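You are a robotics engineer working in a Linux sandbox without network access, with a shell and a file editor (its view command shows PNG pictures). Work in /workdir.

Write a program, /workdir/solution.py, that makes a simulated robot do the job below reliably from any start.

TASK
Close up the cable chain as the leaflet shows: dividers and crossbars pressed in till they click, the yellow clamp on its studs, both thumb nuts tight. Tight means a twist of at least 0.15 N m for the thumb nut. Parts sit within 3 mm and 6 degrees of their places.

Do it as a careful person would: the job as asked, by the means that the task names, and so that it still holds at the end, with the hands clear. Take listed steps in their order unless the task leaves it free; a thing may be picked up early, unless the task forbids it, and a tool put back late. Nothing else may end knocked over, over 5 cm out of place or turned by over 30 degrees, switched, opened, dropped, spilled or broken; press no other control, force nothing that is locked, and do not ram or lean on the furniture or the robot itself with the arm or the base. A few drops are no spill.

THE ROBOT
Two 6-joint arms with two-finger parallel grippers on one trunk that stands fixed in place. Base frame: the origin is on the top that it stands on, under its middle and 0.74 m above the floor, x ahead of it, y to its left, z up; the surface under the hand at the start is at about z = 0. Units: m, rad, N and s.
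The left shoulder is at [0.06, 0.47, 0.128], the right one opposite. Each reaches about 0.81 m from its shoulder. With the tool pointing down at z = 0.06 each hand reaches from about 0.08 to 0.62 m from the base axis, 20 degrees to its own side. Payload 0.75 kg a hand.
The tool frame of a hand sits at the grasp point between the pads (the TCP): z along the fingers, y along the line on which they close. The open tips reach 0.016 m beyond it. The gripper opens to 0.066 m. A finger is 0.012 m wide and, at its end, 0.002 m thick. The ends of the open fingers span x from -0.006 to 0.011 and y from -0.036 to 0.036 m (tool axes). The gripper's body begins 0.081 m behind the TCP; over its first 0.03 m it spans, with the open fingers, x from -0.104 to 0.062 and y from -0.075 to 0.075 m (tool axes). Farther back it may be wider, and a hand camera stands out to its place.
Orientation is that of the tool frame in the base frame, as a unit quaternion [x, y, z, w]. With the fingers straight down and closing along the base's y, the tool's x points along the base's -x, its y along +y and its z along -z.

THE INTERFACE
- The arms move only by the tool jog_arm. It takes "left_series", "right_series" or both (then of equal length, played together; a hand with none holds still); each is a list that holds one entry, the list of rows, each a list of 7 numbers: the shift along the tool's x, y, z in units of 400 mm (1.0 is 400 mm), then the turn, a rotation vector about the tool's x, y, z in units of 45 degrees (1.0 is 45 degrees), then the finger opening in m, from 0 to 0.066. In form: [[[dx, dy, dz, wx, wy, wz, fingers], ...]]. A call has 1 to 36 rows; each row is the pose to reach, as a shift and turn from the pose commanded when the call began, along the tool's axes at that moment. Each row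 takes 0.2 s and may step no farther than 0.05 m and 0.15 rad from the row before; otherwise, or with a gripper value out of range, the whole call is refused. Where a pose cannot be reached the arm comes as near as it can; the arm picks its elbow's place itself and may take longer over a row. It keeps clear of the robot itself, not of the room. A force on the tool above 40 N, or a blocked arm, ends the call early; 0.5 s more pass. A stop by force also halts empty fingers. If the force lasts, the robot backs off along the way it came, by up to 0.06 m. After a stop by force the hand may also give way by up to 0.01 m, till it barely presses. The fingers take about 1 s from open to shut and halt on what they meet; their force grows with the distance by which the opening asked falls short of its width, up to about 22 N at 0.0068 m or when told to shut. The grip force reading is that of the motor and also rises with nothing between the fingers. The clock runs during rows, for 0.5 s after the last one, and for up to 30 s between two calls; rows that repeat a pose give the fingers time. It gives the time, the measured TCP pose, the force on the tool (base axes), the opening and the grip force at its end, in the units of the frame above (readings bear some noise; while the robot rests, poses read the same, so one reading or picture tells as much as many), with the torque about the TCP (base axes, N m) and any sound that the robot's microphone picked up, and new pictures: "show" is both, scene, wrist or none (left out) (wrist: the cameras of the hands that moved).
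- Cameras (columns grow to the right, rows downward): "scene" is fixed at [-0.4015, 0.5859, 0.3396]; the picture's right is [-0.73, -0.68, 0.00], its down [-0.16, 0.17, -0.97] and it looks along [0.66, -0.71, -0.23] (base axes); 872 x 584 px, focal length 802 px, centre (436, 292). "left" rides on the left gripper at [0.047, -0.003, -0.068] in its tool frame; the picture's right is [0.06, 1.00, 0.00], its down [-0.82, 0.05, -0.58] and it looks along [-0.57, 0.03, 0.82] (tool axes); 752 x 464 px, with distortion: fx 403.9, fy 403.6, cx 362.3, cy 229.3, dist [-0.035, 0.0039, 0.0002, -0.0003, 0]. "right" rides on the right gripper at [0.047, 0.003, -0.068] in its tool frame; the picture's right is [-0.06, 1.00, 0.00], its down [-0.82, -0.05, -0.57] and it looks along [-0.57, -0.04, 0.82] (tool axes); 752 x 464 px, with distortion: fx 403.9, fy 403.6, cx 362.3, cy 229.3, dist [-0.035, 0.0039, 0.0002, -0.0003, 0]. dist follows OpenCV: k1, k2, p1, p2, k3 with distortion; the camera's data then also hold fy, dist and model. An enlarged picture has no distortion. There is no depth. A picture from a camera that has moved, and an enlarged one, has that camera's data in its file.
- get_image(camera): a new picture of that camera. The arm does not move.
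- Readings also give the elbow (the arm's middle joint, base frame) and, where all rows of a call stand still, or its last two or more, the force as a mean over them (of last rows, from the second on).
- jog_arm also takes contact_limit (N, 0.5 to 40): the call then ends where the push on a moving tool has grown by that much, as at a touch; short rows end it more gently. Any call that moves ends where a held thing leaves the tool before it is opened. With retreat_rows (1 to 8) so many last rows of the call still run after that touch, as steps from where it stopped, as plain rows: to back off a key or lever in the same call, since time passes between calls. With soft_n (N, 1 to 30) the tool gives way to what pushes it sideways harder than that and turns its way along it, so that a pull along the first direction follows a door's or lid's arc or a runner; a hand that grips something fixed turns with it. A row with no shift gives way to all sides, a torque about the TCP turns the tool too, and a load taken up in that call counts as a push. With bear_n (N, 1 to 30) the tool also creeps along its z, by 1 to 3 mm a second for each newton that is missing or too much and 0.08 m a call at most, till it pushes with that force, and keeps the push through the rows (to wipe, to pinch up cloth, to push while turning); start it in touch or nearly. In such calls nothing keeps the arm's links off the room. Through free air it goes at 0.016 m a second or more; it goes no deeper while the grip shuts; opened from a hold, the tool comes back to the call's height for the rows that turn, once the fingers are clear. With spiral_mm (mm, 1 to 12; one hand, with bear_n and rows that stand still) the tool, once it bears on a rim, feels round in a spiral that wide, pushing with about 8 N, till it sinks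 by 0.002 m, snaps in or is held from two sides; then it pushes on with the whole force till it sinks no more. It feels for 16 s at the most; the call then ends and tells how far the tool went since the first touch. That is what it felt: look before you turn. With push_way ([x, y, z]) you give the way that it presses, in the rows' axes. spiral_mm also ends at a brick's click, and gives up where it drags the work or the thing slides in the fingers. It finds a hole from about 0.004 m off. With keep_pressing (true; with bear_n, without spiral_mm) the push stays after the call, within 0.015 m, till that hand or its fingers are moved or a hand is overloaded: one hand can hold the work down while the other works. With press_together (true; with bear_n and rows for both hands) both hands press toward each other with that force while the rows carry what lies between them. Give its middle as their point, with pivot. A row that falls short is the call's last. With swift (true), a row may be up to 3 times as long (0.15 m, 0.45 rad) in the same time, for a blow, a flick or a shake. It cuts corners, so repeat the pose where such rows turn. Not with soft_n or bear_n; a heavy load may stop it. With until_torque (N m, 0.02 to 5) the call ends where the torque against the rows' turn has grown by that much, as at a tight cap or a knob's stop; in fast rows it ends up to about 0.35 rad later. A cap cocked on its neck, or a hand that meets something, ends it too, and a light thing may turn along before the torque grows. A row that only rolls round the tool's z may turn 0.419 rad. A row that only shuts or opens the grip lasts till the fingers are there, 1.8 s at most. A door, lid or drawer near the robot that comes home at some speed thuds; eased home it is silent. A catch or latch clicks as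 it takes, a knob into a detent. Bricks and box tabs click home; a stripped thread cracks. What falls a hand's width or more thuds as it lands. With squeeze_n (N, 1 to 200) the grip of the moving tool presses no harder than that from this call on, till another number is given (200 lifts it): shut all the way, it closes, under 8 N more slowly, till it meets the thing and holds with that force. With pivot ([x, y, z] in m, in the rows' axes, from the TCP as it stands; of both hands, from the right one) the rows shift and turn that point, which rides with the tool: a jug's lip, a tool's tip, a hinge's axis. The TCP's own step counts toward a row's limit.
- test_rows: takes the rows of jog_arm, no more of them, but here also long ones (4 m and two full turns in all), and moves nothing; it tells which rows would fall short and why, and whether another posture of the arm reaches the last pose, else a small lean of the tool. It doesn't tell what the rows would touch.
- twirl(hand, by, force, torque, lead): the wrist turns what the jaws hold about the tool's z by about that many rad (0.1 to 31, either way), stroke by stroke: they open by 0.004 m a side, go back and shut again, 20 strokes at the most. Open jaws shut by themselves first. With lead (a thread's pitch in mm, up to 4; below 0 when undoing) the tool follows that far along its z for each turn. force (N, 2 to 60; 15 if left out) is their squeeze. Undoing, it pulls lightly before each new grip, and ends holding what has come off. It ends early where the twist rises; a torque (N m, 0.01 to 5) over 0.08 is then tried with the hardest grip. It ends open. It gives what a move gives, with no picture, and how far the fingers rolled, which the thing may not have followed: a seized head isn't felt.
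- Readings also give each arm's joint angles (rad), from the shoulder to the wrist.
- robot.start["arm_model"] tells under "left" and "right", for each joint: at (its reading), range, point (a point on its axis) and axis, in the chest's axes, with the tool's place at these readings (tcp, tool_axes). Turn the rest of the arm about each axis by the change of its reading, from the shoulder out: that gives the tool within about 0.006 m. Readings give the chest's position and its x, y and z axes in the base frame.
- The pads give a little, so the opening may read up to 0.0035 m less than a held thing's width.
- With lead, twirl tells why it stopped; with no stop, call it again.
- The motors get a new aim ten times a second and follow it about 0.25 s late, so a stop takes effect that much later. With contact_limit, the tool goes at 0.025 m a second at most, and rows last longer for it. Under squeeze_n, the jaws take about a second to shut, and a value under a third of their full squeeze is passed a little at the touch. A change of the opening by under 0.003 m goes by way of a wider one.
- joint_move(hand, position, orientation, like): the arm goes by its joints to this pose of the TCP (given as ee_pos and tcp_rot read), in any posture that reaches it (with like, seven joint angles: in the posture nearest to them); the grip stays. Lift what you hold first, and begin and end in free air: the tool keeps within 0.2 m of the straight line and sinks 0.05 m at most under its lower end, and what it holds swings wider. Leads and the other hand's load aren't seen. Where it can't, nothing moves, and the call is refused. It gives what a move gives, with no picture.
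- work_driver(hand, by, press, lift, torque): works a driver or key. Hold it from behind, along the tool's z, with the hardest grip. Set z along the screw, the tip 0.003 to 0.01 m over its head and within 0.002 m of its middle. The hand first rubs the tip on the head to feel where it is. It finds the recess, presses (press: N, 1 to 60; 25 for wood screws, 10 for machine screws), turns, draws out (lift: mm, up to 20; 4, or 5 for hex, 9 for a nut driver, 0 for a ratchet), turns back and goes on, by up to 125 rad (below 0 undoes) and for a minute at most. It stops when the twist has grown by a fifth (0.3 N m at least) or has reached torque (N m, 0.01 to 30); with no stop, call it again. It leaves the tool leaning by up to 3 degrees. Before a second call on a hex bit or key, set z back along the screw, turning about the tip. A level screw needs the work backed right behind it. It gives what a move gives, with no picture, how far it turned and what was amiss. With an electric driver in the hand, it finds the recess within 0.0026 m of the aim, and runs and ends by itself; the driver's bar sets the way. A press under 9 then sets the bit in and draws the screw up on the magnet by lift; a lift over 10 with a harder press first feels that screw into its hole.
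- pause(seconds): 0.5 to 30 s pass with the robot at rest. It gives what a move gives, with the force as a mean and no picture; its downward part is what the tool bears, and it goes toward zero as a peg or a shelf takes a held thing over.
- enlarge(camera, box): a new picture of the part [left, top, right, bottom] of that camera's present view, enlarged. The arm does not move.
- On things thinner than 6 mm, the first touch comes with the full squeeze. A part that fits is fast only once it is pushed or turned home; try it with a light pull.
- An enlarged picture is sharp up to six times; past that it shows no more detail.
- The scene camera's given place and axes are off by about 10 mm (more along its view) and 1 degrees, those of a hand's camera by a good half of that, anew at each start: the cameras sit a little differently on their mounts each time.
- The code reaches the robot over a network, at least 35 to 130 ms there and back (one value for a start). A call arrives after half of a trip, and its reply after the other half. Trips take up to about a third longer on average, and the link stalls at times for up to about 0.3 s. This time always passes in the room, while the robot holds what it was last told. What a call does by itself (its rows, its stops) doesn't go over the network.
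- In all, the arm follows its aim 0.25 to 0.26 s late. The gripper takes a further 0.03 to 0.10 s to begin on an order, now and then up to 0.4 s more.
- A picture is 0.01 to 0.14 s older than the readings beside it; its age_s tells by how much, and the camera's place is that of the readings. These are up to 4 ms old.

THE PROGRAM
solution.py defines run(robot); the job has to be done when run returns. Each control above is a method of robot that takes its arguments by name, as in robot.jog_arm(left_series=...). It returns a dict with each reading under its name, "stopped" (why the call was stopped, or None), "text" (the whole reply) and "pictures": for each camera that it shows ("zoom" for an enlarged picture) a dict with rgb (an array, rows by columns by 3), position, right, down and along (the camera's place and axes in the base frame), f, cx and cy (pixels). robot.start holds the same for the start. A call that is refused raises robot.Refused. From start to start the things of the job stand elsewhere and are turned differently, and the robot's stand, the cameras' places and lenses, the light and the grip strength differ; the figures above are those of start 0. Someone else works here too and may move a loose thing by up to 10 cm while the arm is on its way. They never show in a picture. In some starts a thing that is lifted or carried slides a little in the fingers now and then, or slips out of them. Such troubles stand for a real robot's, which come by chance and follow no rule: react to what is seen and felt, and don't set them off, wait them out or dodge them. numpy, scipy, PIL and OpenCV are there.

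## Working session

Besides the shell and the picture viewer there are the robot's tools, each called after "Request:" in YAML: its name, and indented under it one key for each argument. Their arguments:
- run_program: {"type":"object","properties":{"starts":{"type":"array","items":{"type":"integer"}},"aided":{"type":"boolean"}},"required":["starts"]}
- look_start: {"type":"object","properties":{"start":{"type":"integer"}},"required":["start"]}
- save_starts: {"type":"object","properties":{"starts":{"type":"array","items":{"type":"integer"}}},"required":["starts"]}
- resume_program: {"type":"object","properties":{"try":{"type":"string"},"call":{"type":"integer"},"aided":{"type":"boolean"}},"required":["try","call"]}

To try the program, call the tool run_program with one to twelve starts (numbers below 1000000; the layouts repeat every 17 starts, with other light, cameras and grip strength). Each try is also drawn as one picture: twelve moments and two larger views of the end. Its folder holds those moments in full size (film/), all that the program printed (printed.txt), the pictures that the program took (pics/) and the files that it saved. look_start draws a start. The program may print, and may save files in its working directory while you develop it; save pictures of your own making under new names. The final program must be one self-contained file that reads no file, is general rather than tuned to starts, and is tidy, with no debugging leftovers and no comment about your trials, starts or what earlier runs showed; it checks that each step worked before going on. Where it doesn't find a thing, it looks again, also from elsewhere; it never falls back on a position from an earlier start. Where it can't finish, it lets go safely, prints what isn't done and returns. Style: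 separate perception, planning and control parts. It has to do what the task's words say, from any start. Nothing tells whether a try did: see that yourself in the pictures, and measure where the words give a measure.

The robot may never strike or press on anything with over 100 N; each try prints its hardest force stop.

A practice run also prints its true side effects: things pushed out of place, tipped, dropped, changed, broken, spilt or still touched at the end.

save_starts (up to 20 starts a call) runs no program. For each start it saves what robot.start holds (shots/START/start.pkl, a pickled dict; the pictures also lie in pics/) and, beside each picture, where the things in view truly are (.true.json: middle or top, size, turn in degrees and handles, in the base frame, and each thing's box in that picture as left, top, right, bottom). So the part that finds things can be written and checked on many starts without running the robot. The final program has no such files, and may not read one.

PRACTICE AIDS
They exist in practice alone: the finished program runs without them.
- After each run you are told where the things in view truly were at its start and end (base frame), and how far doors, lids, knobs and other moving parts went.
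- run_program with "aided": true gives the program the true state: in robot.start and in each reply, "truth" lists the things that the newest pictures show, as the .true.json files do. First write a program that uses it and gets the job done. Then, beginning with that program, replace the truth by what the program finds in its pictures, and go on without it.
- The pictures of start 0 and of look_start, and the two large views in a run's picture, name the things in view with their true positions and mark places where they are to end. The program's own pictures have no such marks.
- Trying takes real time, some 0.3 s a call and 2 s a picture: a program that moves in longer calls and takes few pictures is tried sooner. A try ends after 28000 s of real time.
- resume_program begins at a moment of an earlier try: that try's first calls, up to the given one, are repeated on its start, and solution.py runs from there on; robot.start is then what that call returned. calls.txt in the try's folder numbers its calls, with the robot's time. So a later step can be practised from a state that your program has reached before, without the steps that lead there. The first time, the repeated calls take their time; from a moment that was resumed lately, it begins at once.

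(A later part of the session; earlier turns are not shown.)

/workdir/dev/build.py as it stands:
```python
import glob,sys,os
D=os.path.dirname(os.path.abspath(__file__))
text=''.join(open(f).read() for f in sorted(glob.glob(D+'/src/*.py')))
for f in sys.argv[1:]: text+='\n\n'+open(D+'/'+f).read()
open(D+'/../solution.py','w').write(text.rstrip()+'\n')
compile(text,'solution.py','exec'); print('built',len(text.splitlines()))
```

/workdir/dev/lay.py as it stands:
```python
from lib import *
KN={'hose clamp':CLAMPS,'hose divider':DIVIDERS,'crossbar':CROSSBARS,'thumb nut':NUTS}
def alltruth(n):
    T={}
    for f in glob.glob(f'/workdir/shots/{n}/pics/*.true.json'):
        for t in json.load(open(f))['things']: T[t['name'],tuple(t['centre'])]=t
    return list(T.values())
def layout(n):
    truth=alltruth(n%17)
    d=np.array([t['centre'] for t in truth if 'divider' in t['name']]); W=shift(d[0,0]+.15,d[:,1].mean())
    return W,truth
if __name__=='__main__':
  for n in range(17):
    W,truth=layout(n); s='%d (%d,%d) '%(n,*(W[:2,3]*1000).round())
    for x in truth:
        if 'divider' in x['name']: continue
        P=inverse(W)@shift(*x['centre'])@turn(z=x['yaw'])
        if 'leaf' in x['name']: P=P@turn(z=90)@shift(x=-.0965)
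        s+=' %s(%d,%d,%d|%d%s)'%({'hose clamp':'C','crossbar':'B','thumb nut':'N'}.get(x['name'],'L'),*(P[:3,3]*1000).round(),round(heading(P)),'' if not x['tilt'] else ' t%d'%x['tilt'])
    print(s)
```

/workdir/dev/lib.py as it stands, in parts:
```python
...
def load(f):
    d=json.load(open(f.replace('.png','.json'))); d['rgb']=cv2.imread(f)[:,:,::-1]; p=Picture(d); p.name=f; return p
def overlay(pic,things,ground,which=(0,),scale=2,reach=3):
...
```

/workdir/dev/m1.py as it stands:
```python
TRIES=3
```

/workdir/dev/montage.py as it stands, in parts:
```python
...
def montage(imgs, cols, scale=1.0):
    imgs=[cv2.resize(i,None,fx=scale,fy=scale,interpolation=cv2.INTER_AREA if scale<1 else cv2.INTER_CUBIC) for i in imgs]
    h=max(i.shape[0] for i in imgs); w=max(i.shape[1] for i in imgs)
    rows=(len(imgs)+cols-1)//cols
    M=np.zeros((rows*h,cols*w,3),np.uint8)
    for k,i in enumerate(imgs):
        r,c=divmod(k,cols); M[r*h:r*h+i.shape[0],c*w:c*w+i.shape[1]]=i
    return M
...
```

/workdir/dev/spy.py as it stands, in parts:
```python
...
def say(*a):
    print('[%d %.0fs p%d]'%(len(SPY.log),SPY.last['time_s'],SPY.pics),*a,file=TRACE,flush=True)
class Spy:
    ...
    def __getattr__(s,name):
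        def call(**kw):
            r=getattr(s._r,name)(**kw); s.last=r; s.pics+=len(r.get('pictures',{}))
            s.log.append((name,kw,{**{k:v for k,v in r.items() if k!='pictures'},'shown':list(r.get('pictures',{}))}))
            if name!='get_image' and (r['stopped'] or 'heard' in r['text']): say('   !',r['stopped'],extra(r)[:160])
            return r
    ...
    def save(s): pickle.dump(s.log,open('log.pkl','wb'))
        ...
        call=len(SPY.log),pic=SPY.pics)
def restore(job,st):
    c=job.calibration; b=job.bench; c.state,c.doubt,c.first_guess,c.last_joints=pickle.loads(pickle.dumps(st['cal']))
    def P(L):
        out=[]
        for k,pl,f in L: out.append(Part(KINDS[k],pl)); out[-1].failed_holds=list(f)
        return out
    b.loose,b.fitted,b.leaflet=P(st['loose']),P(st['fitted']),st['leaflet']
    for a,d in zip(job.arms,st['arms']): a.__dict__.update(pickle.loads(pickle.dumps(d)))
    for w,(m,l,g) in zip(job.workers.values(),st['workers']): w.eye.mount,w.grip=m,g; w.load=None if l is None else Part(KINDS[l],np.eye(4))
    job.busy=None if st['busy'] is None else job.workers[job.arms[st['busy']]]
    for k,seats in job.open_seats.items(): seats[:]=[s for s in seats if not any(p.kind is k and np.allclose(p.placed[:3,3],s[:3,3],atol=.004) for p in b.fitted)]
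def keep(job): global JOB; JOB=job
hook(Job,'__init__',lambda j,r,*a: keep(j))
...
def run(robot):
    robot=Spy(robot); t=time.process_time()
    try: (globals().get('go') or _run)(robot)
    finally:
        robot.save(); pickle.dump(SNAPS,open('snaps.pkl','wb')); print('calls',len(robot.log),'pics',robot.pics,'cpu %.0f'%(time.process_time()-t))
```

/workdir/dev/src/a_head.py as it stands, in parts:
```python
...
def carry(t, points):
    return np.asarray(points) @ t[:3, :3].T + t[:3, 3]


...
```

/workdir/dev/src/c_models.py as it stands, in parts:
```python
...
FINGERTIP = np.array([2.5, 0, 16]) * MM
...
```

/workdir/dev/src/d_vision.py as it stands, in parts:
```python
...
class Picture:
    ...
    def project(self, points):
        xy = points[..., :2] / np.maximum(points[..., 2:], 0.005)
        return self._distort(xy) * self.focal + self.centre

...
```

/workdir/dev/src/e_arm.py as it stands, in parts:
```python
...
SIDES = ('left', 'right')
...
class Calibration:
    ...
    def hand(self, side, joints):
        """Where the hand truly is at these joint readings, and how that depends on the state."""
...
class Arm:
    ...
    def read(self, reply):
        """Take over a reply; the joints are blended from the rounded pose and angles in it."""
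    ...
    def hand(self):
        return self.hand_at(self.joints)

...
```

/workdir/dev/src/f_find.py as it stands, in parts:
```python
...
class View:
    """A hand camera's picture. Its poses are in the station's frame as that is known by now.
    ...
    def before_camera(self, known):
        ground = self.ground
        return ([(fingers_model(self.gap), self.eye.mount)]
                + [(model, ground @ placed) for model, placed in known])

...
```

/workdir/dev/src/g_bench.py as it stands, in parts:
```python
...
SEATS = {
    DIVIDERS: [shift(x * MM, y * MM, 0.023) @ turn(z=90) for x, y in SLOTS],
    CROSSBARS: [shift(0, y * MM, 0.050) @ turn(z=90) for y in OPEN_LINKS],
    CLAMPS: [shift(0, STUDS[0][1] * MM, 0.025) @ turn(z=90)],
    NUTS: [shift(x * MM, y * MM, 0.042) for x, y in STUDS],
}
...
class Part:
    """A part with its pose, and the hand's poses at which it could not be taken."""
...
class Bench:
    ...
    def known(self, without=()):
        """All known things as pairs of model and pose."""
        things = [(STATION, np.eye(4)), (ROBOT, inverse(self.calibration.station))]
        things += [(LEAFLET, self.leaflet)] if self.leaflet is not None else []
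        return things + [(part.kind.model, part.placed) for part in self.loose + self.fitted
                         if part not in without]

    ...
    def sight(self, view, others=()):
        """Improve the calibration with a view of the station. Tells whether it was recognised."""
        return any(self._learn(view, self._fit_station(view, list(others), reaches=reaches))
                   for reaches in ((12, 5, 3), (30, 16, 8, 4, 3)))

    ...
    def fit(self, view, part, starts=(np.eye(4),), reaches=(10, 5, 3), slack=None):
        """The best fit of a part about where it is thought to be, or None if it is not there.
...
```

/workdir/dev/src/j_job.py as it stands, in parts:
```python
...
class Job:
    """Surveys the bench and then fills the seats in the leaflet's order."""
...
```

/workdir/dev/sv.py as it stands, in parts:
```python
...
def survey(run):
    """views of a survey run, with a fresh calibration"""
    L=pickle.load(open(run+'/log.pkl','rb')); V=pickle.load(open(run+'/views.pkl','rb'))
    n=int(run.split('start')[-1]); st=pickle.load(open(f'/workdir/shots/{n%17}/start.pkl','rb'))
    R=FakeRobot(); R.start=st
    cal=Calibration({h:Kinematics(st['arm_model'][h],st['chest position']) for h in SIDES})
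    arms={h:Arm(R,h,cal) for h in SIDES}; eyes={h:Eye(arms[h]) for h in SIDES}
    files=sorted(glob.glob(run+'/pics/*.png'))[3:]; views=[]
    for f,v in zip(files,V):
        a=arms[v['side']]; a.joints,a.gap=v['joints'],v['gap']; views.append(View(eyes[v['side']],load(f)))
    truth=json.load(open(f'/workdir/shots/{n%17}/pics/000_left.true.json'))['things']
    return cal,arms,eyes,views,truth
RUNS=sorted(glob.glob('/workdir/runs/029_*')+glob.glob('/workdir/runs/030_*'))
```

Request:
run_program:
  starts: [120,121,125,128]

```text
start 120: the program crashed; ended at 77 s after 29 calls; force stops 0; side effects: none; picture: runs/031_start120/film.png
truly, at the start (base frame, m): hose clamp middle [0.099, -0.282, 0.009], turned -81.0 degrees; hose divider middle [0.205, 0.135, 0.026], turned 0.0 degrees; hose divider middle [0.205, 0.091, 0.026], turned 0.0 degrees; hose divider middle [0.205, 0.047, 0.026], turned 0.0 degrees; hose divider middle [0.205, 0.003, 0.026], turned 0.0 degrees; hose divider middle [0.205, -0.041, 0.026], turned 0.0 degrees; hose divider middle [0.205, -0.085, 0.026], turned 0.0 degrees; crossbar middle [0.139, 0.337, 0.004], turned 14.0 degrees; crossbar middle [0.248, 0.358, 0.012], turned 0.0 degrees; crossbar middle [0.3, 0.352, 0.012], turned 1.0 degrees; crossbar middle [0.467, 0.308, 0.004], turned -27.0 degrees; crossbar middle [0.392, 0.355, 0.012], turned -2.0 degrees; thumb nut middle [0.382, -0.298, 0.008], turned 81.0 degrees; thumb nut middle [0.27, -0.269, 0.008], turned -156.0 degrees; cable chain leaflet middle [0.558, -0.044, 0.133], turned -90.0 degrees
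truly, at the end (base frame, m): hose clamp middle [0.099, -0.282, 0.009], turned -81.0 degrees; hose divider middle [0.205, 0.135, 0.026], turned 0.0 degrees; hose divider middle [0.205, 0.091, 0.026], turned 0.0 degrees; hose divider middle [0.205, 0.047, 0.026], turned 0.0 degrees; hose divider middle [0.205, 0.003, 0.026], turned 0.0 degrees; hose divider middle [0.205, -0.041, 0.026], turned 0.0 degrees; hose divider middle [0.205, -0.085, 0.026], turned 0.0 degrees; crossbar middle [0.248, 0.358, 0.012], turned 0.0 degrees; crossbar middle [0.3, 0.352, 0.012], turned 1.0 degrees; crossbar middle [0.467, 0.308, 0.004], turned -27.0 degrees; crossbar middle [0.392, 0.355, 0.012], turned -2.0 degrees; thumb nut middle [0.382, -0.298, 0.008], turned 81.0 degrees; thumb nut middle [0.27, -0.269, 0.008], turned -156.0 degrees; cable chain leaflet middle [0.558, -0.044, 0.133], turned -90.0 degrees
ine 74, in <module>
  File "solution.py", line 1931, in run
    try: (globals().get('go') or _run)(robot)
         ~~~~~~~~~~~~~~~~~~~~~~~~~~~~~^^^^^^^
  File "solution.py", line 1847, in run
    job.work()
    ~~~~~~~~^^
  File "solution.py", line 1835, in work
    seats[:] = [seat for seat in seats if not self.fill(kind, seat)]
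                                              ~~~~~~~~~^^^^^^^^^^^^
  File "solution.py", line 1822, in fill
    self.fit_part(kind, seat)
    ~~~~~~~~~~~~~^^^^^^^^^^^^
  File "solution.py", line 1877, in g
    r=f(self,*a,**k)
  File "solution.py", line 1778, in fit_part
    worker = self.deliver(kind, seat)
  File "solution.py", line 1749, in deliver
    worker, plan = self.fetch(lambda: self.planner.delivery(self.bench.of(kind), seat), kind)
                   ~~~~~~~~~~^^^^^^^^^^^^^^^^^^^^^^^^^^^^^^^^^^^^^^^^^^^^^^^^^^^^^^^^^^^^^^^^
  File "solution.py", line 1739, in fetch
    if worker.approach(plan):
       ~~~~~~~~~~~~~~~^^^^^^
  File "solution.py", line 1877, in g
    r=f(self,*a,**k)
  File "solution.py", line 1482, in approach
    self.bench.find_again(self.look(), part, (20, 10, 5, 3))
                          ~~~~~~~~~^^
  File "solution.py", line 1470, in look
    self.bench.sight(view, [(self.load.kind.model, view.hand @ self.grip)] if self.load else [])
    ~~~~~~~~~~~~~~~~^^^^^^^^^^^^^^^^^^^^^^^^^^^^^^^^^^^^^^^^^^^^^^^^^^^^^^^^^^^^^^^^^^^^^^^^^^^^
  File "solution.py", line 1104, in sight
    return any(self._learn(view, self._fit_station(view, list(others), reaches=reaches))
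               for reaches in ((12, 5, 3), (30, 16, 8, 4, 3)))
  File "solution.py", line 1104, in <genexpr>
    return any(self._learn(view, self._fit_station(view, list(others), reaches=reaches))
               ~~~~~~~~~~~^^^^^^^^^^^^^^^^^^^^^^^^^^^^^^^^^^^^^^^^^^^^^^^^^^^^^^^^^^^^^^
  File "solution.py", line 1876, in g
    if before: before(self,*a,**k)
               ~~~~~~^^^^^^^^^^^^^
  File "solution.py", line 1906, in _learn
    if fit.count: say('    sight %.2f %d'%(fit.support,fit.count),tw(inverse(fit.placed)@view.hand)[:3]-tw(view.hand)[:3])
                  ~~~^^^^^^^^^^^^^^^^^^^^^^^^^^^^^^^^^^^^^^^^^^^^^^^^^^^^^^^^^^^^^^^^^^^^^^^^^^^^^^^^^^^^^^^^^^^^^^^^^^^^^
  File "solution.py", line 1861, in say
    print('[%d %.0fs p%d]'%(len(SPY.log),SPY.last['time_s'],SPY.pics),*a,file=TRACE,flush=True)
                                         ~~~~~~~~^^^^^^^^^^
KeyError: 'time_s'

start 121: the program crashed; ended at 78 s after 29 calls; force stops 0; side effects: none; picture: runs/031_start121/film.png
truly, at the start (base frame, m): hose clamp middle [0.102, -0.281, 0.009], turned -128.0 degrees; hose divider middle [0.155, 0.085, 0.026], turned 0.0 degrees; hose divider middle [0.155, 0.041, 0.026], turned 0.0 degrees; hose divider middle [0.155, -0.003, 0.026], turned 0.0 degrees; hose divider middle [0.155, -0.047, 0.026], turned 0.0 degrees; hose divider middle [0.155, -0.091, 0.026], turned 0.0 degrees; hose divider middle [0.155, -0.135, 0.026], turned 0.0 degrees; crossbar middle [0.085, 0.262, 0.004], turned 25.0 degrees; crossbar middle [0.198, 0.308, 0.012], turned 0.0 degrees; crossbar middle [0.25, 0.302, 0.012], turned 1.0 degrees; crossbar middle [0.302, 0.308, 0.012], turned -1.0 degrees; crossbar middle [0.424, 0.336, 0.004], turned 1.0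 degrees; thumb nut middle [0.308, -0.37, 0.008], turned -35.0 degrees; thumb nut middle [0.213, -0.124, 0.008], turned -129.0 degrees; cable chain leaflet middle [0.526, -0.025, 0.133], turned -88.0 degrees
truly, at the end (base frame, m): hose clamp middle [0.102, -0.281, 0.009], turned -128.0 degrees; hose divider middle [0.155, 0.085, 0.026], turned 0.0 degrees; hose divider middle [0.155, 0.041, 0.026], turned 0.0 degrees; hose divider middle [0.155, -0.003, 0.026], turned 0.0 degrees; hose divider middle [0.155, -0.047, 0.026], turned 0.0 degrees; hose divider middle [0.155, -0.091, 0.026], turned 0.0 degrees; hose divider middle [0.155, -0.135, 0.026], turned 0.0 degrees; crossbar middle [0.085, 0.262, 0.004], turned 25.0 degrees; crossbar middle [0.198, 0.308, 0.012], turned 0.0 degrees; crossbar middle [0.25, 0.302, 0.012], turned 1.0 degrees; crossbar middle [0.302, 0.308, 0.012], turned -1.0 degrees; crossbar middle [0.424, 0.336, 0.004], turned 1.0 degrees; thumb nut middle [0.308, -0.37, 0.008], turned -35.0 degrees; thumb nut middle [0.213, -0.124, 0.008], turned -129.0 degrees; cable chain leaflet middle [0.526, -0.025, 0.133], turned -88.0 degrees
ine 74, in <module>
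  File "solution.py", line 1931, in run
    try: (globals().get('go') or _run)(robot)
         ~~~~~~~~~~~~~~~~~~~~~~~~~~~~~^^^^^^^
  File "solution.py", line 1847, in run
    job.work()
    ~~~~~~~~^^
  File "solution.py", line 1835, in work
    seats[:] = [seat for seat in seats if not self.fill(kind, seat)]
                                              ~~~~~~~~~^^^^^^^^^^^^
  File "solution.py", line 1822, in fill
    self.fit_part(kind, seat)
    ~~~~~~~~~~~~~^^^^^^^^^^^^
  File "solution.py", line 1877, in g
    r=f(self,*a,**k)
  File "solution.py", line 1778, in fit_part
    worker = self.deliver(kind, seat)
  File "solution.py", line 1749, in deliver
    worker, plan = self.fetch(lambda: self.planner.delivery(self.bench.of(kind), seat), kind)
                   ~~~~~~~~~~^^^^^^^^^^^^^^^^^^^^^^^^^^^^^^^^^^^^^^^^^^^^^^^^^^^^^^^^^^^^^^^^
  File "solution.py", line 1739, in fetch
    if worker.approach(plan):
       ~~~~~~~~~~~~~~~^^^^^^
  File "solution.py", line 1877, in g
    r=f(self,*a,**k)
  File "solution.py", line 1482, in approach
    self.bench.find_again(self.look(), part, (20, 10, 5, 3))
                          ~~~~~~~~~^^
  File "solution.py", line 1470, in look
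    self.bench.sight(view, [(self.load.kind.model, view.hand @ self.grip)] if self.load else [])
    ~~~~~~~~~~~~~~~~^^^^^^^^^^^^^^^^^^^^^^^^^^^^^^^^^^^^^^^^^^^^^^^^^^^^^^^^^^^^^^^^^^^^^^^^^^^^
  File "solution.py", line 1104, in sight
    return any(self._learn(view, self._fit_station(view, list(others), reaches=reaches))
               for reaches in ((12, 5, 3), (30, 16, 8, 4, 3)))
  File "solution.py", line 1104, in <genexpr>
    return any(self._learn(view, self._fit_station(view, list(others), reaches=reaches))
               ~~~~~~~~~~~^^^^^^^^^^^^^^^^^^^^^^^^^^^^^^^^^^^^^^^^^^^^^^^^^^^^^^^^^^^^^^
  File "solution.py", line 1876, in g
    if before: before(self,*a,**k)
               ~~~~~~^^^^^^^^^^^^^
  File "solution.py", line 1906, in _learn
    if fit.count: say('    sight %.2f %d'%(fit.support,fit.count),tw(inverse(fit.placed)@view.hand)[:3]-tw(view.hand)[:3])
                  ~~~^^^^^^^^^^^^^^^^^^^^^^^^^^^^^^^^^^^^^^^^^^^^^^^^^^^^^^^^^^^^^^^^^^^^^^^^^^^^^^^^^^^^^^^^^^^^^^^^^^^^^
  File "solution.py", line 1861, in say
    print('[%d %.0fs p%d]'%(len(SPY.log),SPY.last['time_s'],SPY.pics),*a,file=TRACE,flush=True)
                                         ~~~~~~~~^^^^^^^^^^
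KeyError: 'time_s'

start 125: the program crashed; ended at 75 s after 29 calls; force stops 0; side effects: none; picture: runs/031_start125/film.png
truly, at the start (base frame, m): hose clamp middle [0.238, -0.248, 0.009], turned 5.0 degrees; hose divider middle [0.255, 0.135, 0.026], turned 0.0 degrees; hose divider middle [0.255, 0.091, 0.026], turned 0.0 degrees; hose divider middle [0.255, 0.047, 0.026], turned 0.0 degrees; hose divider middle [0.255, 0.003, 0.026], turned 0.0 degrees; hose divider middle [0.255, -0.041, 0.026], turned 0.0 degrees; hose divider middle [0.255, -0.085, 0.026], turned 0.0 degrees; crossbar middle [0.166, 0.341, 0.004], turned 33.0 degrees; crossbar middle [0.289, 0.357, 0.012], turned 3.0 degrees; crossbar middle [0.35, 0.352, 0.012], turned 1.0 degrees; crossbar middle [0.402, 0.354, 0.012], turned -2.0 degrees; crossbar middle [0.53, 0.323, 0.004], turned -17.0 degrees; thumb nut middle [0.296, 0.063, 0.008], turned -90.0 degrees; thumb nut middle [0.314, -0.127, 0.008], turned 20.0 degrees; cable chain leaflet middle [0.598, 0.024, 0.133], turned -84.0 degrees
truly, at the end (base frame, m): hose clamp middle [0.238, -0.248, 0.009], turned 5.0 degrees; hose divider middle [0.255, 0.135, 0.026], turned 0.0 degrees; hose divider middle [0.255, 0.091, 0.026], turned 0.0 degrees; hose divider middle [0.255, 0.047, 0.026], turned 0.0 degrees; hose divider middle [0.255, 0.003, 0.026], turned 0.0 degrees; hose divider middle [0.255, -0.041, 0.026], turned 0.0 degrees; hose divider middle [0.255, -0.085, 0.026], turned 0.0 degrees; crossbar middle [0.166, 0.341, 0.004], turned 33.0 degrees; crossbar middle [0.289, 0.357, 0.012], turned 3.0 degrees; crossbar middle [0.35, 0.352, 0.012], turned 1.0 degrees; crossbar middle [0.402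, 0.354, 0.012], turned -2.0 degrees; crossbar middle [0.53, 0.323, 0.004], turned -17.0 degrees; thumb nut middle [0.296, 0.063, 0.008], turned -90.0 degrees; thumb nut middle [0.314, -0.127, 0.008], turned 20.0 degrees; cable chain leaflet middle [0.598, 0.024, 0.133], turned -84.0 degrees
ine 74, in <module>
  File "solution.py", line 1931, in run
    try: (globals().get('go') or _run)(robot)
         ~~~~~~~~~~~~~~~~~~~~~~~~~~~~~^^^^^^^
  File "solution.py", line 1847, in run
    job.work()
    ~~~~~~~~^^
  File "solution.py", line 1835, in work
    seats[:] = [seat for seat in seats if not self.fill(kind, seat)]
                                              ~~~~~~~~~^^^^^^^^^^^^
  File "solution.py", line 1822, in fill
    self.fit_part(kind, seat)
    ~~~~~~~~~~~~~^^^^^^^^^^^^
  File "solution.py", line 1877, in g
    r=f(self,*a,**k)
  File "solution.py", line 1778, in fit_part
    worker = self.deliver(kind, seat)
  File "solution.py", line 1749, in deliver
    worker, plan = self.fetch(lambda: self.planner.delivery(self.bench.of(kind), seat), kind)
                   ~~~~~~~~~~^^^^^^^^^^^^^^^^^^^^^^^^^^^^^^^^^^^^^^^^^^^^^^^^^^^^^^^^^^^^^^^^
  File "solution.py", line 1739, in fetch
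    if worker.approach(plan):
       ~~~~~~~~~~~~~~~^^^^^^
  File "solution.py", line 1877, in g
    r=f(self,*a,**k)
  File "solution.py", line 1482, in approach
    self.bench.find_again(self.look(), part, (20, 10, 5, 3))
                          ~~~~~~~~~^^
  File "solution.py", line 1470, in look
    self.bench.sight(view, [(self.load.kind.model, view.hand @ self.grip)] if self.load else [])
    ~~~~~~~~~~~~~~~~^^^^^^^^^^^^^^^^^^^^^^^^^^^^^^^^^^^^^^^^^^^^^^^^^^^^^^^^^^^^^^^^^^^^^^^^^^^^
  File "solution.py", line 1104, in sight
    return any(self._learn(view, self._fit_station(view, list(others), reaches=reaches))
               for reaches in ((12, 5, 3), (30, 16, 8, 4, 3)))
  File "solution.py", line 1104, in <genexpr>
    return any(self._learn(view, self._fit_station(view, list(others), reaches=reaches))
               ~~~~~~~~~~~^^^^^^^^^^^^^^^^^^^^^^^^^^^^^^^^^^^^^^^^^^^^^^^^^^^^^^^^^^^^^^
  File "solution.py", line 1876, in g
    if before: before(self,*a,**k)
               ~~~~~~^^^^^^^^^^^^^
  File "solution.py", line 1906, in _learn
    if fit.count: say('    sight %.2f %d'%(fit.support,fit.count),tw(inverse(fit.placed)@view.hand)[:3]-tw(view.hand)[:3])
                  ~~~^^^^^^^^^^^^^^^^^^^^^^^^^^^^^^^^^^^^^^^^^^^^^^^^^^^^^^^^^^^^^^^^^^^^^^^^^^^^^^^^^^^^^^^^^^^^^^^^^^^^^
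  File "solution.py", line 1861, in say
    print('[%d %.0fs p%d]'%(len(SPY.log),SPY.last['time_s'],SPY.pics),*a,file=TRACE,flush=True)
                                         ~~~~~~~~^^^^^^^^^^
KeyError: 'time_s'

start 128: the program crashed; ended at 75 s after 29 calls; force stops 0; side effects: none; picture: runs/031_start128/film.png
truly, at the start (base frame, m): hose clamp middle [0.23, -0.188, 0.009], turned -16.0 degrees; hose divider middle [0.255, 0.185, 0.026], turned 0.0 degrees; hose divider middle [0.255, 0.141, 0.026], turned 0.0 degrees; hose divider middle [0.255, 0.097, 0.026], turned 0.0 degrees; hose divider middle [0.255, 0.053, 0.026], turned 0.0 degrees; hose divider middle [0.255, 0.009, 0.026], turned 0.0 degrees; hose divider middle [0.255, -0.035, 0.026], turned 0.0 degrees; crossbar middle [0.15, 0.305, 0.004], turned 15.0 degrees; crossbar middle [0.237, 0.343, 0.01], turned -4.0 degrees; crossbar middle [0.35, 0.402, 0.012], turned 1.0 degrees; crossbar middle [0.39, 0.402, 0.012], turned 1.0 degrees; crossbar middle [0.513, 0.359, 0.004], turned -13.0 degrees; thumb nut middle [0.397, -0.23, 0.008], turned -55.0 degrees; thumb nut middle [0.403, -0.348, 0.008], turned 15.0 degrees; cable chain leaflet middle [0.605, -0.028, 0.133], turned -84.0 degrees
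truly, at the end (base frame, m): hose clamp middle [0.23, -0.188, 0.009], turned -16.0 degrees; hose divider middle [0.255, 0.185, 0.026], turned 0.0 degrees; hose divider middle [0.255, 0.141, 0.026], turned 0.0 degrees; hose divider middle [0.255, 0.097, 0.026], turned 0.0 degrees; hose divider middle [0.255, 0.053, 0.026], turned 0.0 degrees; hose divider middle [0.255, 0.009, 0.026], turned 0.0 degrees; hose divider middle [0.255, -0.035, 0.026], turned 0.0 degrees; crossbar middle [0.15, 0.305, 0.004], turned 15.0 degrees; crossbar middle [0.237, 0.343, 0.01], turned -4.0 degrees; crossbar middle [0.35, 0.402, 0.012], turned 1.0 degrees; crossbar middle [0.39, 0.402, 0.012], turned 1.0 degrees; crossbar middle [0.513, 0.359, 0.004], turned -13.0 degrees; thumb nut middle [0.397, -0.23, 0.008], turned -55.0 degrees; thumb nut middle [0.403, -0.348, 0.008], turned 15.0 degrees; cable chain leaflet middle [0.605, -0.028, 0.133], turned -84.0 degrees
ine 74, in <module>
  File "solution.py", line 1931, in run
    try: (globals().get('go') or _run)(robot)
         ~~~~~~~~~~~~~~~~~~~~~~~~~~~~~^^^^^^^
  File "solution.py", line 1847, in run
    job.work()
    ~~~~~~~~^^
  File "solution.py", line 1835, in work
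    seats[:] = [seat for seat in seats if not self.fill(kind, seat)]
                                              ~~~~~~~~~^^^^^^^^^^^^
  File "solution.py", line 1822, in fill
    self.fit_part(kind, seat)
    ~~~~~~~~~~~~~^^^^^^^^^^^^
  File "solution.py", line 1877, in g
    r=f(self,*a,**k)
  File "solution.py", line 1778, in fit_part
    worker = self.deliver(kind, seat)
  File "solution.py", line 1749, in deliver
    worker, plan = self.fetch(lambda: self.planner.delivery(self.bench.of(kind), seat), kind)
                   ~~~~~~~~~~^^^^^^^^^^^^^^^^^^^^^^^^^^^^^^^^^^^^^^^^^^^^^^^^^^^^^^^^^^^^^^^^
  File "solution.py", line 1739, in fetch
    if worker.approach(plan):
       ~~~~~~~~~~~~~~~^^^^^^
  File "solution.py", line 1877, in g
    r=f(self,*a,**k)
  File "solution.py", line 1482, in approach
    self.bench.find_again(self.look(), part, (20, 10, 5, 3))
                          ~~~~~~~~~^^
  File "solution.py", line 1470, in look
    self.bench.sight(view, [(self.load.kind.model, view.hand @ self.grip)] if self.load else [])
    ~~~~~~~~~~~~~~~~^^^^^^^^^^^^^^^^^^^^^^^^^^^^^^^^^^^^^^^^^^^^^^^^^^^^^^^^^^^^^^^^^^^^^^^^^^^^
  File "solution.py", line 1104, in sight
    return any(self._learn(view, self._fit_station(view, list(others), reaches=reaches))
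               for reaches in ((12, 5, 3), (30, 16, 8, 4, 3)))
  File "solution.py", line 1104, in <genexpr>
    return any(self._learn(view, self._fit_station(view, list(others), reaches=reaches))
               ~~~~~~~~~~~^^^^^^^^^^^^^^^^^^^^^^^^^^^^^^^^^^^^^^^^^^^^^^^^^^^^^^^^^^^^^^
  File "solution.py", line 1876, in g
    if before: before(self,*a,**k)
               ~~~~~~^^^^^^^^^^^^^
  File "solution.py", line 1906, in _learn
    if fit.count: say('    sight %.2f %d'%(fit.support,fit.count),tw(inverse(fit.placed)@view.hand)[:3]-tw(view.hand)[:3])
                  ~~~^^^^^^^^^^^^^^^^^^^^^^^^^^^^^^^^^^^^^^^^^^^^^^^^^^^^^^^^^^^^^^^^^^^^^^^^^^^^^^^^^^^^^^^^^^^^^^^^^^^^^
  File "solution.py", line 1861, in say
    print('[%d %.0fs p%d]'%(len(SPY.log),SPY.last['time_s'],SPY.pics),*a,file=TRACE,flush=True)
                                         ~~~~~~~~^^^^^^^^^^
KeyError: 'time_s'
```

```bash
cd /workdir/dev; python3 - <<'EOF'
s=open('spy.py').read()
s=s.replace("r=getattr(s._r,name)(**kw); s.last=r;","r=getattr(s._r,name)(**kw); s.last=r if 'time_s' in r else s.last;")
s=s.replace("""    finally:
        robot.save()""","""    except Exception as e: say(traceback.format_exc()); print('CRASH',repr(e))
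    finally:
        robot.save()""")
open('spy.py','w').write(s)
EOF
python3 build.py spy.py m1.py; cat ../runs/031_start120/trace.txt
```

```text
built 1937
[14 28s p6]     sight 0.85 1332 [ 4.5  9.6 -0.2]
[14 28s p6]     sight 0.77 478 [3.4 2.2 0.2]
[14 28s p6]     sight 0.85 834 [-1.   0.3  0.3]
[14 28s p6]     sight 0.82 347 [ 1.1 -0.4 -0.7]
[14 28s p6]     sight 0.85 587 [-0.2  0.2 -0.6]
[27 63s p12]     sight 0.87 1266 [ 0.7 -1.4  2.6]
[27 63s p12]     sight 0.82 768 [-1.4 -0.9  0.4]
[27 63s p12]     sight 0.81 531 [ 0.1 -0.2 -0.3]
[27 63s p12]     sight 0.87 347 [ 0.7 -0.6 -0.5]
[27 63s p12]     sight 0.82 462 [-0.7 -0.8 -0.2]
[27 63s p12]     sight 0.95 158 [-3.7  1.3 -1.1]
[27 63s p12] survey [359.8  22.6   0.2   0.1  -0.   -0.1] [0, 0, 0, 0] leaflet [110. -70.   0.   0.   0.   0.] 
    crossbar [-107.6  333.2   10.9   -0.4   -2.     0.2] 
    crossbar [ 36.6 330.1  11.6   1.3   1.1  -1.9] 
    crossbar [-55.5 327.3  11.6   0.6   0.4   1. ] 
    crossbar [111.4 283.7   3.7   1.3   2.3 -26.9] 
    crossbar [-217.5  311.9    2.3    0.7   -1.3   14.3] 
    clamp [-255.4 -306.9   11.3    0.3    0.2  -80.9] 
    thumb nut [  27.3 -324.8    7.1   -0.2   -0.2   -8.4] 
    thumb nut [ -84.9 -294.2    7.4   -0.8   -0.5    2.1]
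[27 63s p12] ===== divider [17. 90. 23.]
[27 63s p12]  approach left cost 0.2 margin 6 final True part [-148.7   65.5   26. ] yaw -0>-90 lean 0
```

Request:
run_program:
  starts: [120,121,125]

```text
start 120: the program ran to its end; ended at 1414 s after 646 calls; force stops 0; side effects: none; picture: runs/032_start120/film.png
truly, at the start (base frame, m): hose clamp middle [0.099, -0.282, 0.009], turned -81.0 degrees; hose divider middle [0.205, 0.135, 0.026], turned 0.0 degrees; hose divider middle [0.205, 0.091, 0.026], turned 0.0 degrees; hose divider middle [0.205, 0.047, 0.026], turned 0.0 degrees; hose divider middle [0.205, 0.003, 0.026], turned 0.0 degrees; hose divider middle [0.205, -0.041, 0.026], turned 0.0 degrees; hose divider middle [0.205, -0.085, 0.026], turned 0.0 degrees; crossbar middle [0.139, 0.337, 0.004], turned 14.0 degrees; crossbar middle [0.248, 0.358, 0.012], turned 0.0 degrees; crossbar middle [0.3, 0.352, 0.012], turned 1.0 degrees; crossbar middle [0.467, 0.308, 0.004], turned -27.0 degrees; crossbar middle [0.392, 0.355, 0.012], turned -2.0 degrees; thumb nut middle [0.382, -0.298, 0.008], turned 81.0 degrees; thumb nut middle [0.27, -0.269, 0.008], turned -156.0 degrees; cable chain leaflet middle [0.558, -0.044, 0.133], turned -90.0 degrees
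truly, at the end (base frame, m): hose clamp middle [0.099, -0.282, 0.009], turned -81.0 degrees; hose divider middle [0.372, -0.005, 0.023], turned 90.0 degrees; hose divider middle [0.338, -0.005, 0.023], turned 90.0 degrees; hose divider middle [0.372, -0.125, 0.023], turned 90.0 degrees; crossbar middle [0.139, 0.337, 0.004], turned 14.0 degrees; crossbar middle [0.248, 0.358, 0.012], turned 0.0 degrees; crossbar middle [0.3, 0.352, 0.012], turned 1.0 degrees; crossbar middle [0.467, 0.308, 0.004], turned -27.0 degrees; crossbar middle [0.392, 0.355, 0.012], turned -2.0 degrees; thumb nut middle [0.382, -0.298, 0.008], turned 81.0 degrees; thumb nut middle [0.27, -0.269, 0.008], turned -156.0 degrees
the divider is not in its place
the divider is not in its place
a divider is not where it was
a divider was not found
a divider was not found
Not fitted: 1 divider(s), 5 crossbar(s), 1 clamp(s), 2 thumb nut(s).
calls 646 pics 203 cpu 140

start 121: the program ran to its end; ended at 295 s after 209 calls; force stops 0; side effects: none; picture: runs/032_start121/film.png
truly, at the start (base frame, m): hose clamp middle [0.102, -0.281, 0.009], turned -128.0 degrees; hose divider middle [0.155, 0.085, 0.026], turned 0.0 degrees; hose divider middle [0.155, 0.041, 0.026], turned 0.0 degrees; hose divider middle [0.155, -0.003, 0.026], turned 0.0 degrees; hose divider middle [0.155, -0.047, 0.026], turned 0.0 degrees; hose divider middle [0.155, -0.091, 0.026], turned 0.0 degrees; hose divider middle [0.155, -0.135, 0.026], turned 0.0 degrees; crossbar middle [0.085, 0.262, 0.004], turned 25.0 degrees; crossbar middle [0.198, 0.308, 0.012], turned 0.0 degrees; crossbar middle [0.25, 0.302, 0.012], turned 1.0 degrees; crossbar middle [0.302, 0.308, 0.012], turned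 -1.0 degrees; crossbar middle [0.424, 0.336, 0.004], turned 1.0 degrees; thumb nut middle [0.308, -0.37, 0.008], turned -35.0 degrees; thumb nut middle [0.213, -0.124, 0.008], turned -129.0 degrees; cable chain leaflet middle [0.526, -0.025, 0.133], turned -88.0 degrees
truly, at the end (base frame, m): hose clamp middle [0.102, -0.281, 0.009], turned -128.0 degrees; hose divider middle [0.322, 0.065, 0.023], turned -90.0 degrees; hose divider middle [0.288, 0.065, 0.023], turned -91.0 degrees; hose divider middle [0.155, -0.004, 0.026], turned 180.0 degrees; hose divider middle [0.322, -0.055, 0.023], turned 90.0 degrees; hose divider middle [0.288, -0.175, 0.023], turned -91.0 degrees; hose divider middle [0.322, -0.175, 0.023], turned 90.0 degrees; crossbar middle [0.085, 0.262, 0.004], turned 25.0 degrees; crossbar middle [0.198, 0.308, 0.012], turned 0.0 degrees; crossbar middle [0.25, 0.302, 0.012], turned 1.0 degrees; crossbar middle [0.302, 0.308, 0.012], turned -1.0 degrees; crossbar middle [0.424, 0.336, 0.004], turned 1.0 degrees; thumb nut middle [0.308, -0.37, 0.008], turned -35.0 degrees; thumb nut middle [0.213, -0.124, 0.008], turned -129.0 degrees
the divider is not in its place
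right arm fell short of its goal
a divider is not where it was
Not fitted: 1 divider(s), 5 crossbar(s), 1 clamp(s), 2 thumb nut(s).
calls 209 pics 50 cpu 28

start 125: the program ran to its end; ended at 1449 s after 618 calls; force stops 0; side effects: none; picture: runs/032_start125/film.png
truly, at the start (base frame, m): hose clamp middle [0.238, -0.248, 0.009], turned 5.0 degrees; hose divider middle [0.255, 0.135, 0.026], turned 0.0 degrees; hose divider middle [0.255, 0.091, 0.026], turned 0.0 degrees; hose divider middle [0.255, 0.047, 0.026], turned 0.0 degrees; hose divider middle [0.255, 0.003, 0.026], turned 0.0 degrees; hose divider middle [0.255, -0.041, 0.026], turned 0.0 degrees; hose divider middle [0.255, -0.085, 0.026], turned 0.0 degrees; crossbar middle [0.166, 0.341, 0.004], turned 33.0 degrees; crossbar middle [0.289, 0.357, 0.012], turned 3.0 degrees; crossbar middle [0.35, 0.352, 0.012], turned 1.0 degrees; crossbar middle [0.402, 0.354, 0.012], turned -2.0 degrees; crossbar middle [0.53, 0.323, 0.004], turned -17.0 degrees; thumb nut middle [0.296, 0.063, 0.008], turned -90.0 degrees; thumb nut middle [0.314, -0.127, 0.008], turned 20.0 degrees; cable chain leaflet middle [0.598, 0.024, 0.133], turned -84.0 degrees
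truly, at the end (base frame, m): hose clamp middle [0.238, -0.248, 0.009], turned 5.0 degrees; hose divider middle [0.422, 0.115, 0.023], turned -90.0 degrees; hose divider middle [0.388, 0.115, 0.023], turned 89.0 degrees; hose divider middle [0.388, -0.005, 0.023], turned 89.0 degrees; hose divider middle [0.422, -0.005, 0.023], turned 90.0 degrees; hose divider middle [0.255, -0.041, 0.026], turned 0.0 degrees; hose divider middle [0.422, -0.125, 0.023], turned 90.0 degrees; crossbar middle [0.166, 0.341, 0.004], turned 33.0 degrees; crossbar middle [0.289, 0.357, 0.012], turned 3.0 degrees; crossbar middle [0.35, 0.352, 0.012], turned 1.0 degrees; crossbar middle [0.402, 0.354, 0.012], turned -2.0 degrees; crossbar middle [0.53, 0.323, 0.004], turned -17.0 degrees; thumb nut middle [0.296, 0.063, 0.008], turned -90.0 degrees; thumb nut middle [0.314, -0.127, 0.008], turned 20.0 degrees
a divider is not where it was
the divider is not in its place
a divider was not found
a divider was not found
left arm fell short of its goal
Not fitted: 1 divider(s), 5 crossbar(s), 1 clamp(s), 2 thumb nut(s).
calls 618 pics 209 cpu 147
```

```bash
cd /workdir/runs; sed -n 20,135p 032_start120/trace.txt | cut -c1-200
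```

```text
    thumb nut [ -84.7 -294.3    7.8    0.6   -2.2   -2. ]
[27 62s p12] ===== divider [17. 90. 23.]
[27 62s p12]  approach left cost 0.2 margin 6 final True part [-150.   110.5   26.3] yaw -1>-90 lean 0
[29 74s p13]     sight 0.70 305 [ 0.  -0.5  0.4]
[29 74s p13]     fit divider 0.72 59 at [-150.   110.    26.1] change [ 0.  -0.5 -0.2 -0.3 -0.2  0.3]
[31 76s p14]     sight 0.73 316 [ 0.2 -0.1 -0. ]
[31 76s p14]     fit divider 0.88 58 at [-149.4  110.    25. ] change [ 0.6 -0.  -1.1  0.3  0.7  0.2]
[34 80s p14]  picked gap 2.7 [ 1.   0.  -1.1  0.   0.1  0. ]
[36 85s p15]     sight 0.80 581 [ 0.3 -0.2 -0.1]
[36 85s p15]     fit divider 0.63 61 at [16.9 90.9 52.2] change [-0.6  0.1  1.8  0.2 -3.1  0.6]
[38 86s p16]     sight 0.80 516 [0.1 0.  0.3]
[38 86s p16]     fit divider 0.67 58 at [15.7 89.8 33.7] change [ 0.4 -0.   0.1 -0.   2.   0. ]
[40 89s p16]     aim 2 calls [-0.5  0.2 -0. ]
[41 90s p16]     sink 7.7 0N load [ 0.1 -0.8  3.2  2.2  1.3  0.1] F [-6.7  9.2  0.4]
[42 91s p16]    ! None heard: snap
[42 91s p16]     sink 1.2 2N load [ 0.2 -0.8  0.7  2.3  1.5  0. ] F [-4.5  6.9  2.6]
[42 91s p16]   release
[43 91s p16]    ! None heard: pop
[44 92s p16]   inspect
[46 94s p17]     sight 0.81 672 [0.  0.1 0.3]
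[46 94s p17]     fit divider 0.55 35 at [17.  88.7 23.9] change [ 0.6 -0.2  0.3  1.5  3.6 -0.3]
[46 94s p17]  MISHAP the divider is not in its place
[46 94s p17]  RECOVER
[49 98s p17] ===== divider [17. 90. 23.]
[49 98s p17]  approach left cost 0.0 margin 6 final True part [17.  88.7 23.9] yaw -90>-90 lean 0
[51 99s p18]     sight 0.81 774 [-0.1  0.1 -0.2]
[51 99s p18]     fit divider 0.98 53 at [17.2 90.  24.4] change [-1.4  0.1  0.4  0.1 -5.8 -0.9]
[53 100s p19]     sight 0.81 704 [-0.  -0.2 -0.3]
[53 100s p19]     fit divider 0.90 84 at [17.3 90.1 24.4] change [-0.   0.1  0.   0.1 -0.2  0.2]
[56 105s p19]  picked gap 2.7 [ 0.7  0.  -0.5  0.   0.1  0. ]
[58 107s p20]     sight 0.82 594 [0.1 0.2 0.1]
[58 107s p20]     fit divider 0.66 57 at [17.6 90.5 53.4] change [-0.3  0.2 -0.6  0.9 10.4 -0.6]
[60 109s p21]     sight 0.79 556 [-0.1  0.1  0.1]
[60 109s p21]     fit divider 0.82 72 at [17.4 89.6 37.3] change [  0.3  -0.    1.2  -0.4 -10.4   0.7]
[61 110s p21]     aim 1 calls [-0.1 -0.3  0.1]
[62 111s p21]     sink 10.3 0N load [ 0.2  3.6  4.1 -9.6  1.4  0.6] F [-1.   0.4  3.7]
[63 112s p21]     sink 2.1 2N load [ 0.1  3.2  1.8 -9.5  1.5  0.6] F [-0.9  0.4  3.5]
[64 113s p21]     sink 1.0 4N load [ 0.2  3.1  1.5 -9.6  1.5  0.6] F [-2.1  2.1  6.5]
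[65 114s p21]     sink 1.0 8N load [ 0.1  3.1  1.4 -9.7  1.6  0.6] F [ 0.1 -0.2 11.7]
[66 115s p21]     sink 1.0 12N load [ 0.2  3.   1.3 -9.7  1.6  0.6] F [ 5.2 -3.8 19.5]
[67 116s p21]     sink 1.0 16N load [ 0.1  3.1  1.2 -9.8  1.7  0.7] F [ 5.7 -5.1 20.1]
[68 117s p21]     sink 1.0 20N load [ 0.1  3.1  1.2 -9.9  1.8  0.8] F [ 5.5 -4.4 23.2]
[69 118s p21]     sink 1.0 25N load [  0.    2.9   0.9 -10.3   2.    1. ] F [ 4.6 -4.1 25.3]
[69 118s p21]   release
[71 120s p21]   inspect
[73 122s p22]     sight 0.81 718 [-0.2 -0.2  0.2]
[73 122s p22]     fit divider 0.55 57 at [16.6 92.4 25. ] change [ 0.7 -0.5  0.9  0.2  0.8 -4.2]
[73 122s p22]  MISHAP the divider is not in its place
[73 122s p22]  RECOVER
[76 125s p22] ===== divider [17. 90. 23.]
[76 125s p22]  approach left cost 0.0 margin 6 final True part [16.6 92.4 25. ] yaw -93>-90 lean 0
[78 126s p23]     sight 0.79 798 [ 0.3 -0.1 -0.2]
[78 126s p23]     fit divider 0.72 55 at [16.8 91.3 25. ] change [ 1.1  0.3 -0.2  1.4  4.4  2. ]
[80 128s p24]     sight 0.82 794 [-0.1  0.3 -0.1]
[80 128s p24]     fit divider 0.85 64 at [16.8 90.3 24.6] change [ 0.9  0.  -0.5  0.1  4.9  0.5]
[83 132s p24]  picked gap 2.7 [-0.3  0.  -0.5  0.  -0.   0. ]
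[85 134s p25]     sight 0.84 613 [-0.1 -0.3 -0. ]
[85 134s p25]     fit divider 0.56 33 at [15.8 89.5 53.2] change [ 1.  -0.  -2.5  0.2  3.3 -0.4]
[87 135s p26]     sight 0.78 532 [-0.1 -0.   0.2]
[87 135s p26]     fit divider 0.89 51 at [16.8 91.7 37.3] change [-1.3  0.   2.  -0.5 -3.3 -0.5]
[95 143s p26]     aim 8 calls [ 0.7  0.1 -0.1]
[96 144s p26]     sink 10.6 0N load [-0.5  1.2  4.6 -2.6  0.6 -0.6] F [-3.4  3.6  2.2]
[97 145s p26]     sink 2.6 2N load [-0.2  1.1  1.4 -2.5  0.7 -0.6] F [ 1.  -1.7  3.6]
[98 146s p26]    ! None heard: snap
[98 146s p26]     sink 1.0 4N load [-0.2  0.4  0.3 -2.5  0.6 -0.7] F [ 0.3 -0.4  5.9]
[98 146s p26]   release
[100 148s p26]   inspect
[102 150s p27]     sight 0.82 729 [0.  0.2 0.2]
[102 150s p27]     fit divider 1.00 65 at [17.  90.1 23.5] change [0.4 0.2 0.2 0.6 2.3 0.6]
[102 150s p27] ===== divider [-17.  90.  23.]
[102 150s p27]  approach left cost 0.2 margin 6 final True part [-149.5   65.    25.9] yaw -0>-90 lean 0
[104 154s p28]     sight 0.69 327 [0.  0.3 0.3]
[104 154s p28]     fit divider 0.91 49 at [-149.9   66.    26.1] change [-0.4  0.9  0.3  0.8 -0.  -0.4]
[106 156s p29]     sight 0.70 349 [ 0.1 -0.  -0.2]
[106 156s p29]     fit divider 0.59 60 at [-149.8   66.    25.8] change [ 0.1  0.1 -0.4  0.5  0.5  0.3]
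[109 160s p29]  picked gap 2.7 [ 1.3  0.  -1.7  0.   0.1  0. ]
[111 165s p30]     sight 0.85 630 [-0.   0.1 -0.1]
[111 165s p30]     fit divider 0.57 37 at [-16.8  88.1  54.5] change [ 0.4 -0.   0.1  0.2 -0.1 -0.2]
[113 166s p31]     sight 0.82 570 [ 0.2  0.1 -0.1]
[113 166s p31]     fit divider 0.71 65 at [-16.3  89.2  35. ] change [-0.3  0.1  1.   0.1 -0.3  0.5]
[113 166s p31]     aim 0 calls [-0.   0.1  0.1]
[114 168s p31]     sink 8.0 0N load [-0.   0.3  5.6  0.4  0.5  0.6] F [-4.   4.3  3.1]
[115 168s p31]     sink 3.0 2N load [-0.1  0.   3.8  0.5  0.5  0.5] F [ 0.3 -1.8  3.6]
[116 169s p31]     sink 1.0 4N load [-0.3  0.3  1.1  0.6  0.7  0.5] F [-0.5  1.6  2.9]
[117 170s p31]    ! None heard: snap
[117 170s p31]     sink 1.0 8N load [ 0.1 -0.  -0.3  0.4  0.8  0.6] F [ 1.4 -0.4  7.6]
[117 170s p31]   release
[119 172s p31]   inspect
[121 174s p32]     sight 0.83 796 [-0.1  0.   0.1]
[121 174s p32]     fit divider 0.95 75 at [-16.9  90.   23.6] change [-0.1 -0.   0.9  0.9 -0.7 -0.4]
[121 174s p32] ===== divider [ 17. -30.  23.]
[122 177s p32]  approach right cost 0.2 margin 6 final True part [-149.8  -21.4   25.9] yaw -1>90 lean 0
[124 181s p33]     sight 0.71 412 [-0.8  0.8  0.1]
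[124 181s p33]     fit divider 0.96 53 at [-149.7  -22.1   25.7] change [ 0.  -0.7 -0.1 -1.3 -0.4  0.1]
[126 182s p34]     sight 0.65 403 [0.1 0.  0.4]
[126 182s p34]     fit divider 0.86 78 at [-149.7  -22.    25.4] change [ 0.1  0.1 -0.3  0.1  0.7  0.6]
[129 187s p34]  picked gap 2.7 [ 0.9  0.  -3.3  0.   0.1  0. ]
[131 191s p35]     sight 0.87 621 [ 0.1 -0.  -0.7]
[131 191s p35]     fit divider 0.70 40 at [ 16.9 -27.1  61.9] change [-0.4  0.   0.8 -0.3 -4.8 -0.6]
[133 193s p36]     sight 0.85 553 [0.1 0.  0.5]
[133 193s p36]     fit divider 0.76 61 at [ 15.1 -27.3  31.5] change [ 1.7 -0.3  0.1 -0.4  2.6  0.4]
[135 195s p36]     aim 2 calls [ 0.3 -0.3  0.1]
[136 196s p36]     sink 4.5 0N load [ 0.   0.2  4.5 -3.   0.4  0.4] F [-5.1 -6.8  4. ]
[137 197s p36]     sink 2.5 2N load [ 0.2  0.3  4.1 -3.1  0.5  0.4] F [ -8.3 -12.6   5.1]
[139 199s p37]     sight 0.81 508 [0.  0.  0.1]
[139 199s p37]     fit divider 0.70 55 at [ 15.7 -32.7  31.9] change [-1.1  0.1  1.4  0.1  1.4 -0. ]
[140 200s p37]     aim 1 calls [-0.3 -0.3  0. ]
[141 201s p37]     sink 4.3 0N load [-0.6  0.6  6.  -1.3  0.1  0.4] F [ -7.9 -12.2   0.5]
[142 202s p37]     sink 3.0 2N load [-0.   0.2  2.2 -1.3  0.1  0.3] F [4.  5.4 4. ]
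[143 203s p37]    ! None heard: snap
[143 203s p37]     sink 1.0 4N load [ 0.3  0.4 -0.3 -1.2 -0.   0.4] F [-1.5 -1.7  5.3]
[143 203s p37]   release
[145 205s p37]   inspect
[147 206s p38]     sight 0.83 679 [-0.2  0.1 -0. ]
[147 206s p38]     fit divider 0.77 54 at [ 17.1 -29.8  22.8] change [-0.2  0.2  0.1  0.1 -0.7  0.4]
[147 206s p38] ===== divider [-17. -30.  23.]
```

```bash
cd /workdir/dev; cat > rp.py <<'EOF'
from lay import *
KINDS=list(SEATS)
class FR: pass
_src=open(D+'/spy.py').read(); exec(_src[_src.index('def restore'):_src.index('def keep')])
class Run:
    def __init__(s,name):
        s.dir=glob.glob('/workdir/runs/'+name+'*')[0]; s.n=int(s.dir.split('start')[-1])
        s.snaps=[x for x in pickle.load(open(s.dir+'/snaps.pkl','rb')) if x['tag']=='pic']
        fs=sorted(glob.glob(s.dir+'/pics/*.png')); s.files=fs[len(fs)-len(s.snaps):]
        R=FR(); R.start=pickle.load(open(f'/workdir/shots/{s.n%17}/start.pkl','rb')); s.job=Job(R)
    def view(s,p):
        """state just after picture p (1-based) was taken, and its view"""
        st=s.snaps[p-1]; restore(s.job,st); w=s.job.workers[s.job.arms[SIDES.index(st['side'])]]
        return w,View(w.eye,load(s.files[p-1]))
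def crop(view,model,placed,known,size=170,scale=4,draw=True):
    g=view.ground; c=view.picture.project(carry(g@placed,np.zeros(3)))
    im=overlay(view.picture,[(model,g@placed)]+view.before_camera(known),g,which=(0,) if draw else (),scale=scale)
    x0=int(np.clip(c[0]-size/2,0,752-size)); y0=int(np.clip(c[1]-size/2,0,464-size))
    return im[y0*scale:(y0+size)*scale,x0*scale:(x0+size)*scale]
EOF
cat > t19.py <<'EOF'
from rp import *
R=Run(sys.argv[1]); ims=[]
for p in map(int,sys.argv[2:]):
    w,v=R.view(p); B=R.job.bench; B.sight(v,[(w.load.kind.model,v.hand@w.grip)] if w.load else [])
    if w.load: part=Part(w.load.kind,v.hand@w.grip)
    else: part=min(B.loose,key=lambda q:np.linalg.norm(q.placed[:3,3]-carry(v.hand,FINGERTIP)))
    f=B.fit(v,part); P=f.placed if f else part.placed
    ims+=[crop(v,part.kind.model,P,B.known([part]),130,3,d) for d in (False,True)]
cv2.imwrite('/tmp/m.png',montage(ims,4))
EOF
python3 t19.py 032_start120 15 16 17 20 21 25
```

```text
(no output)
```

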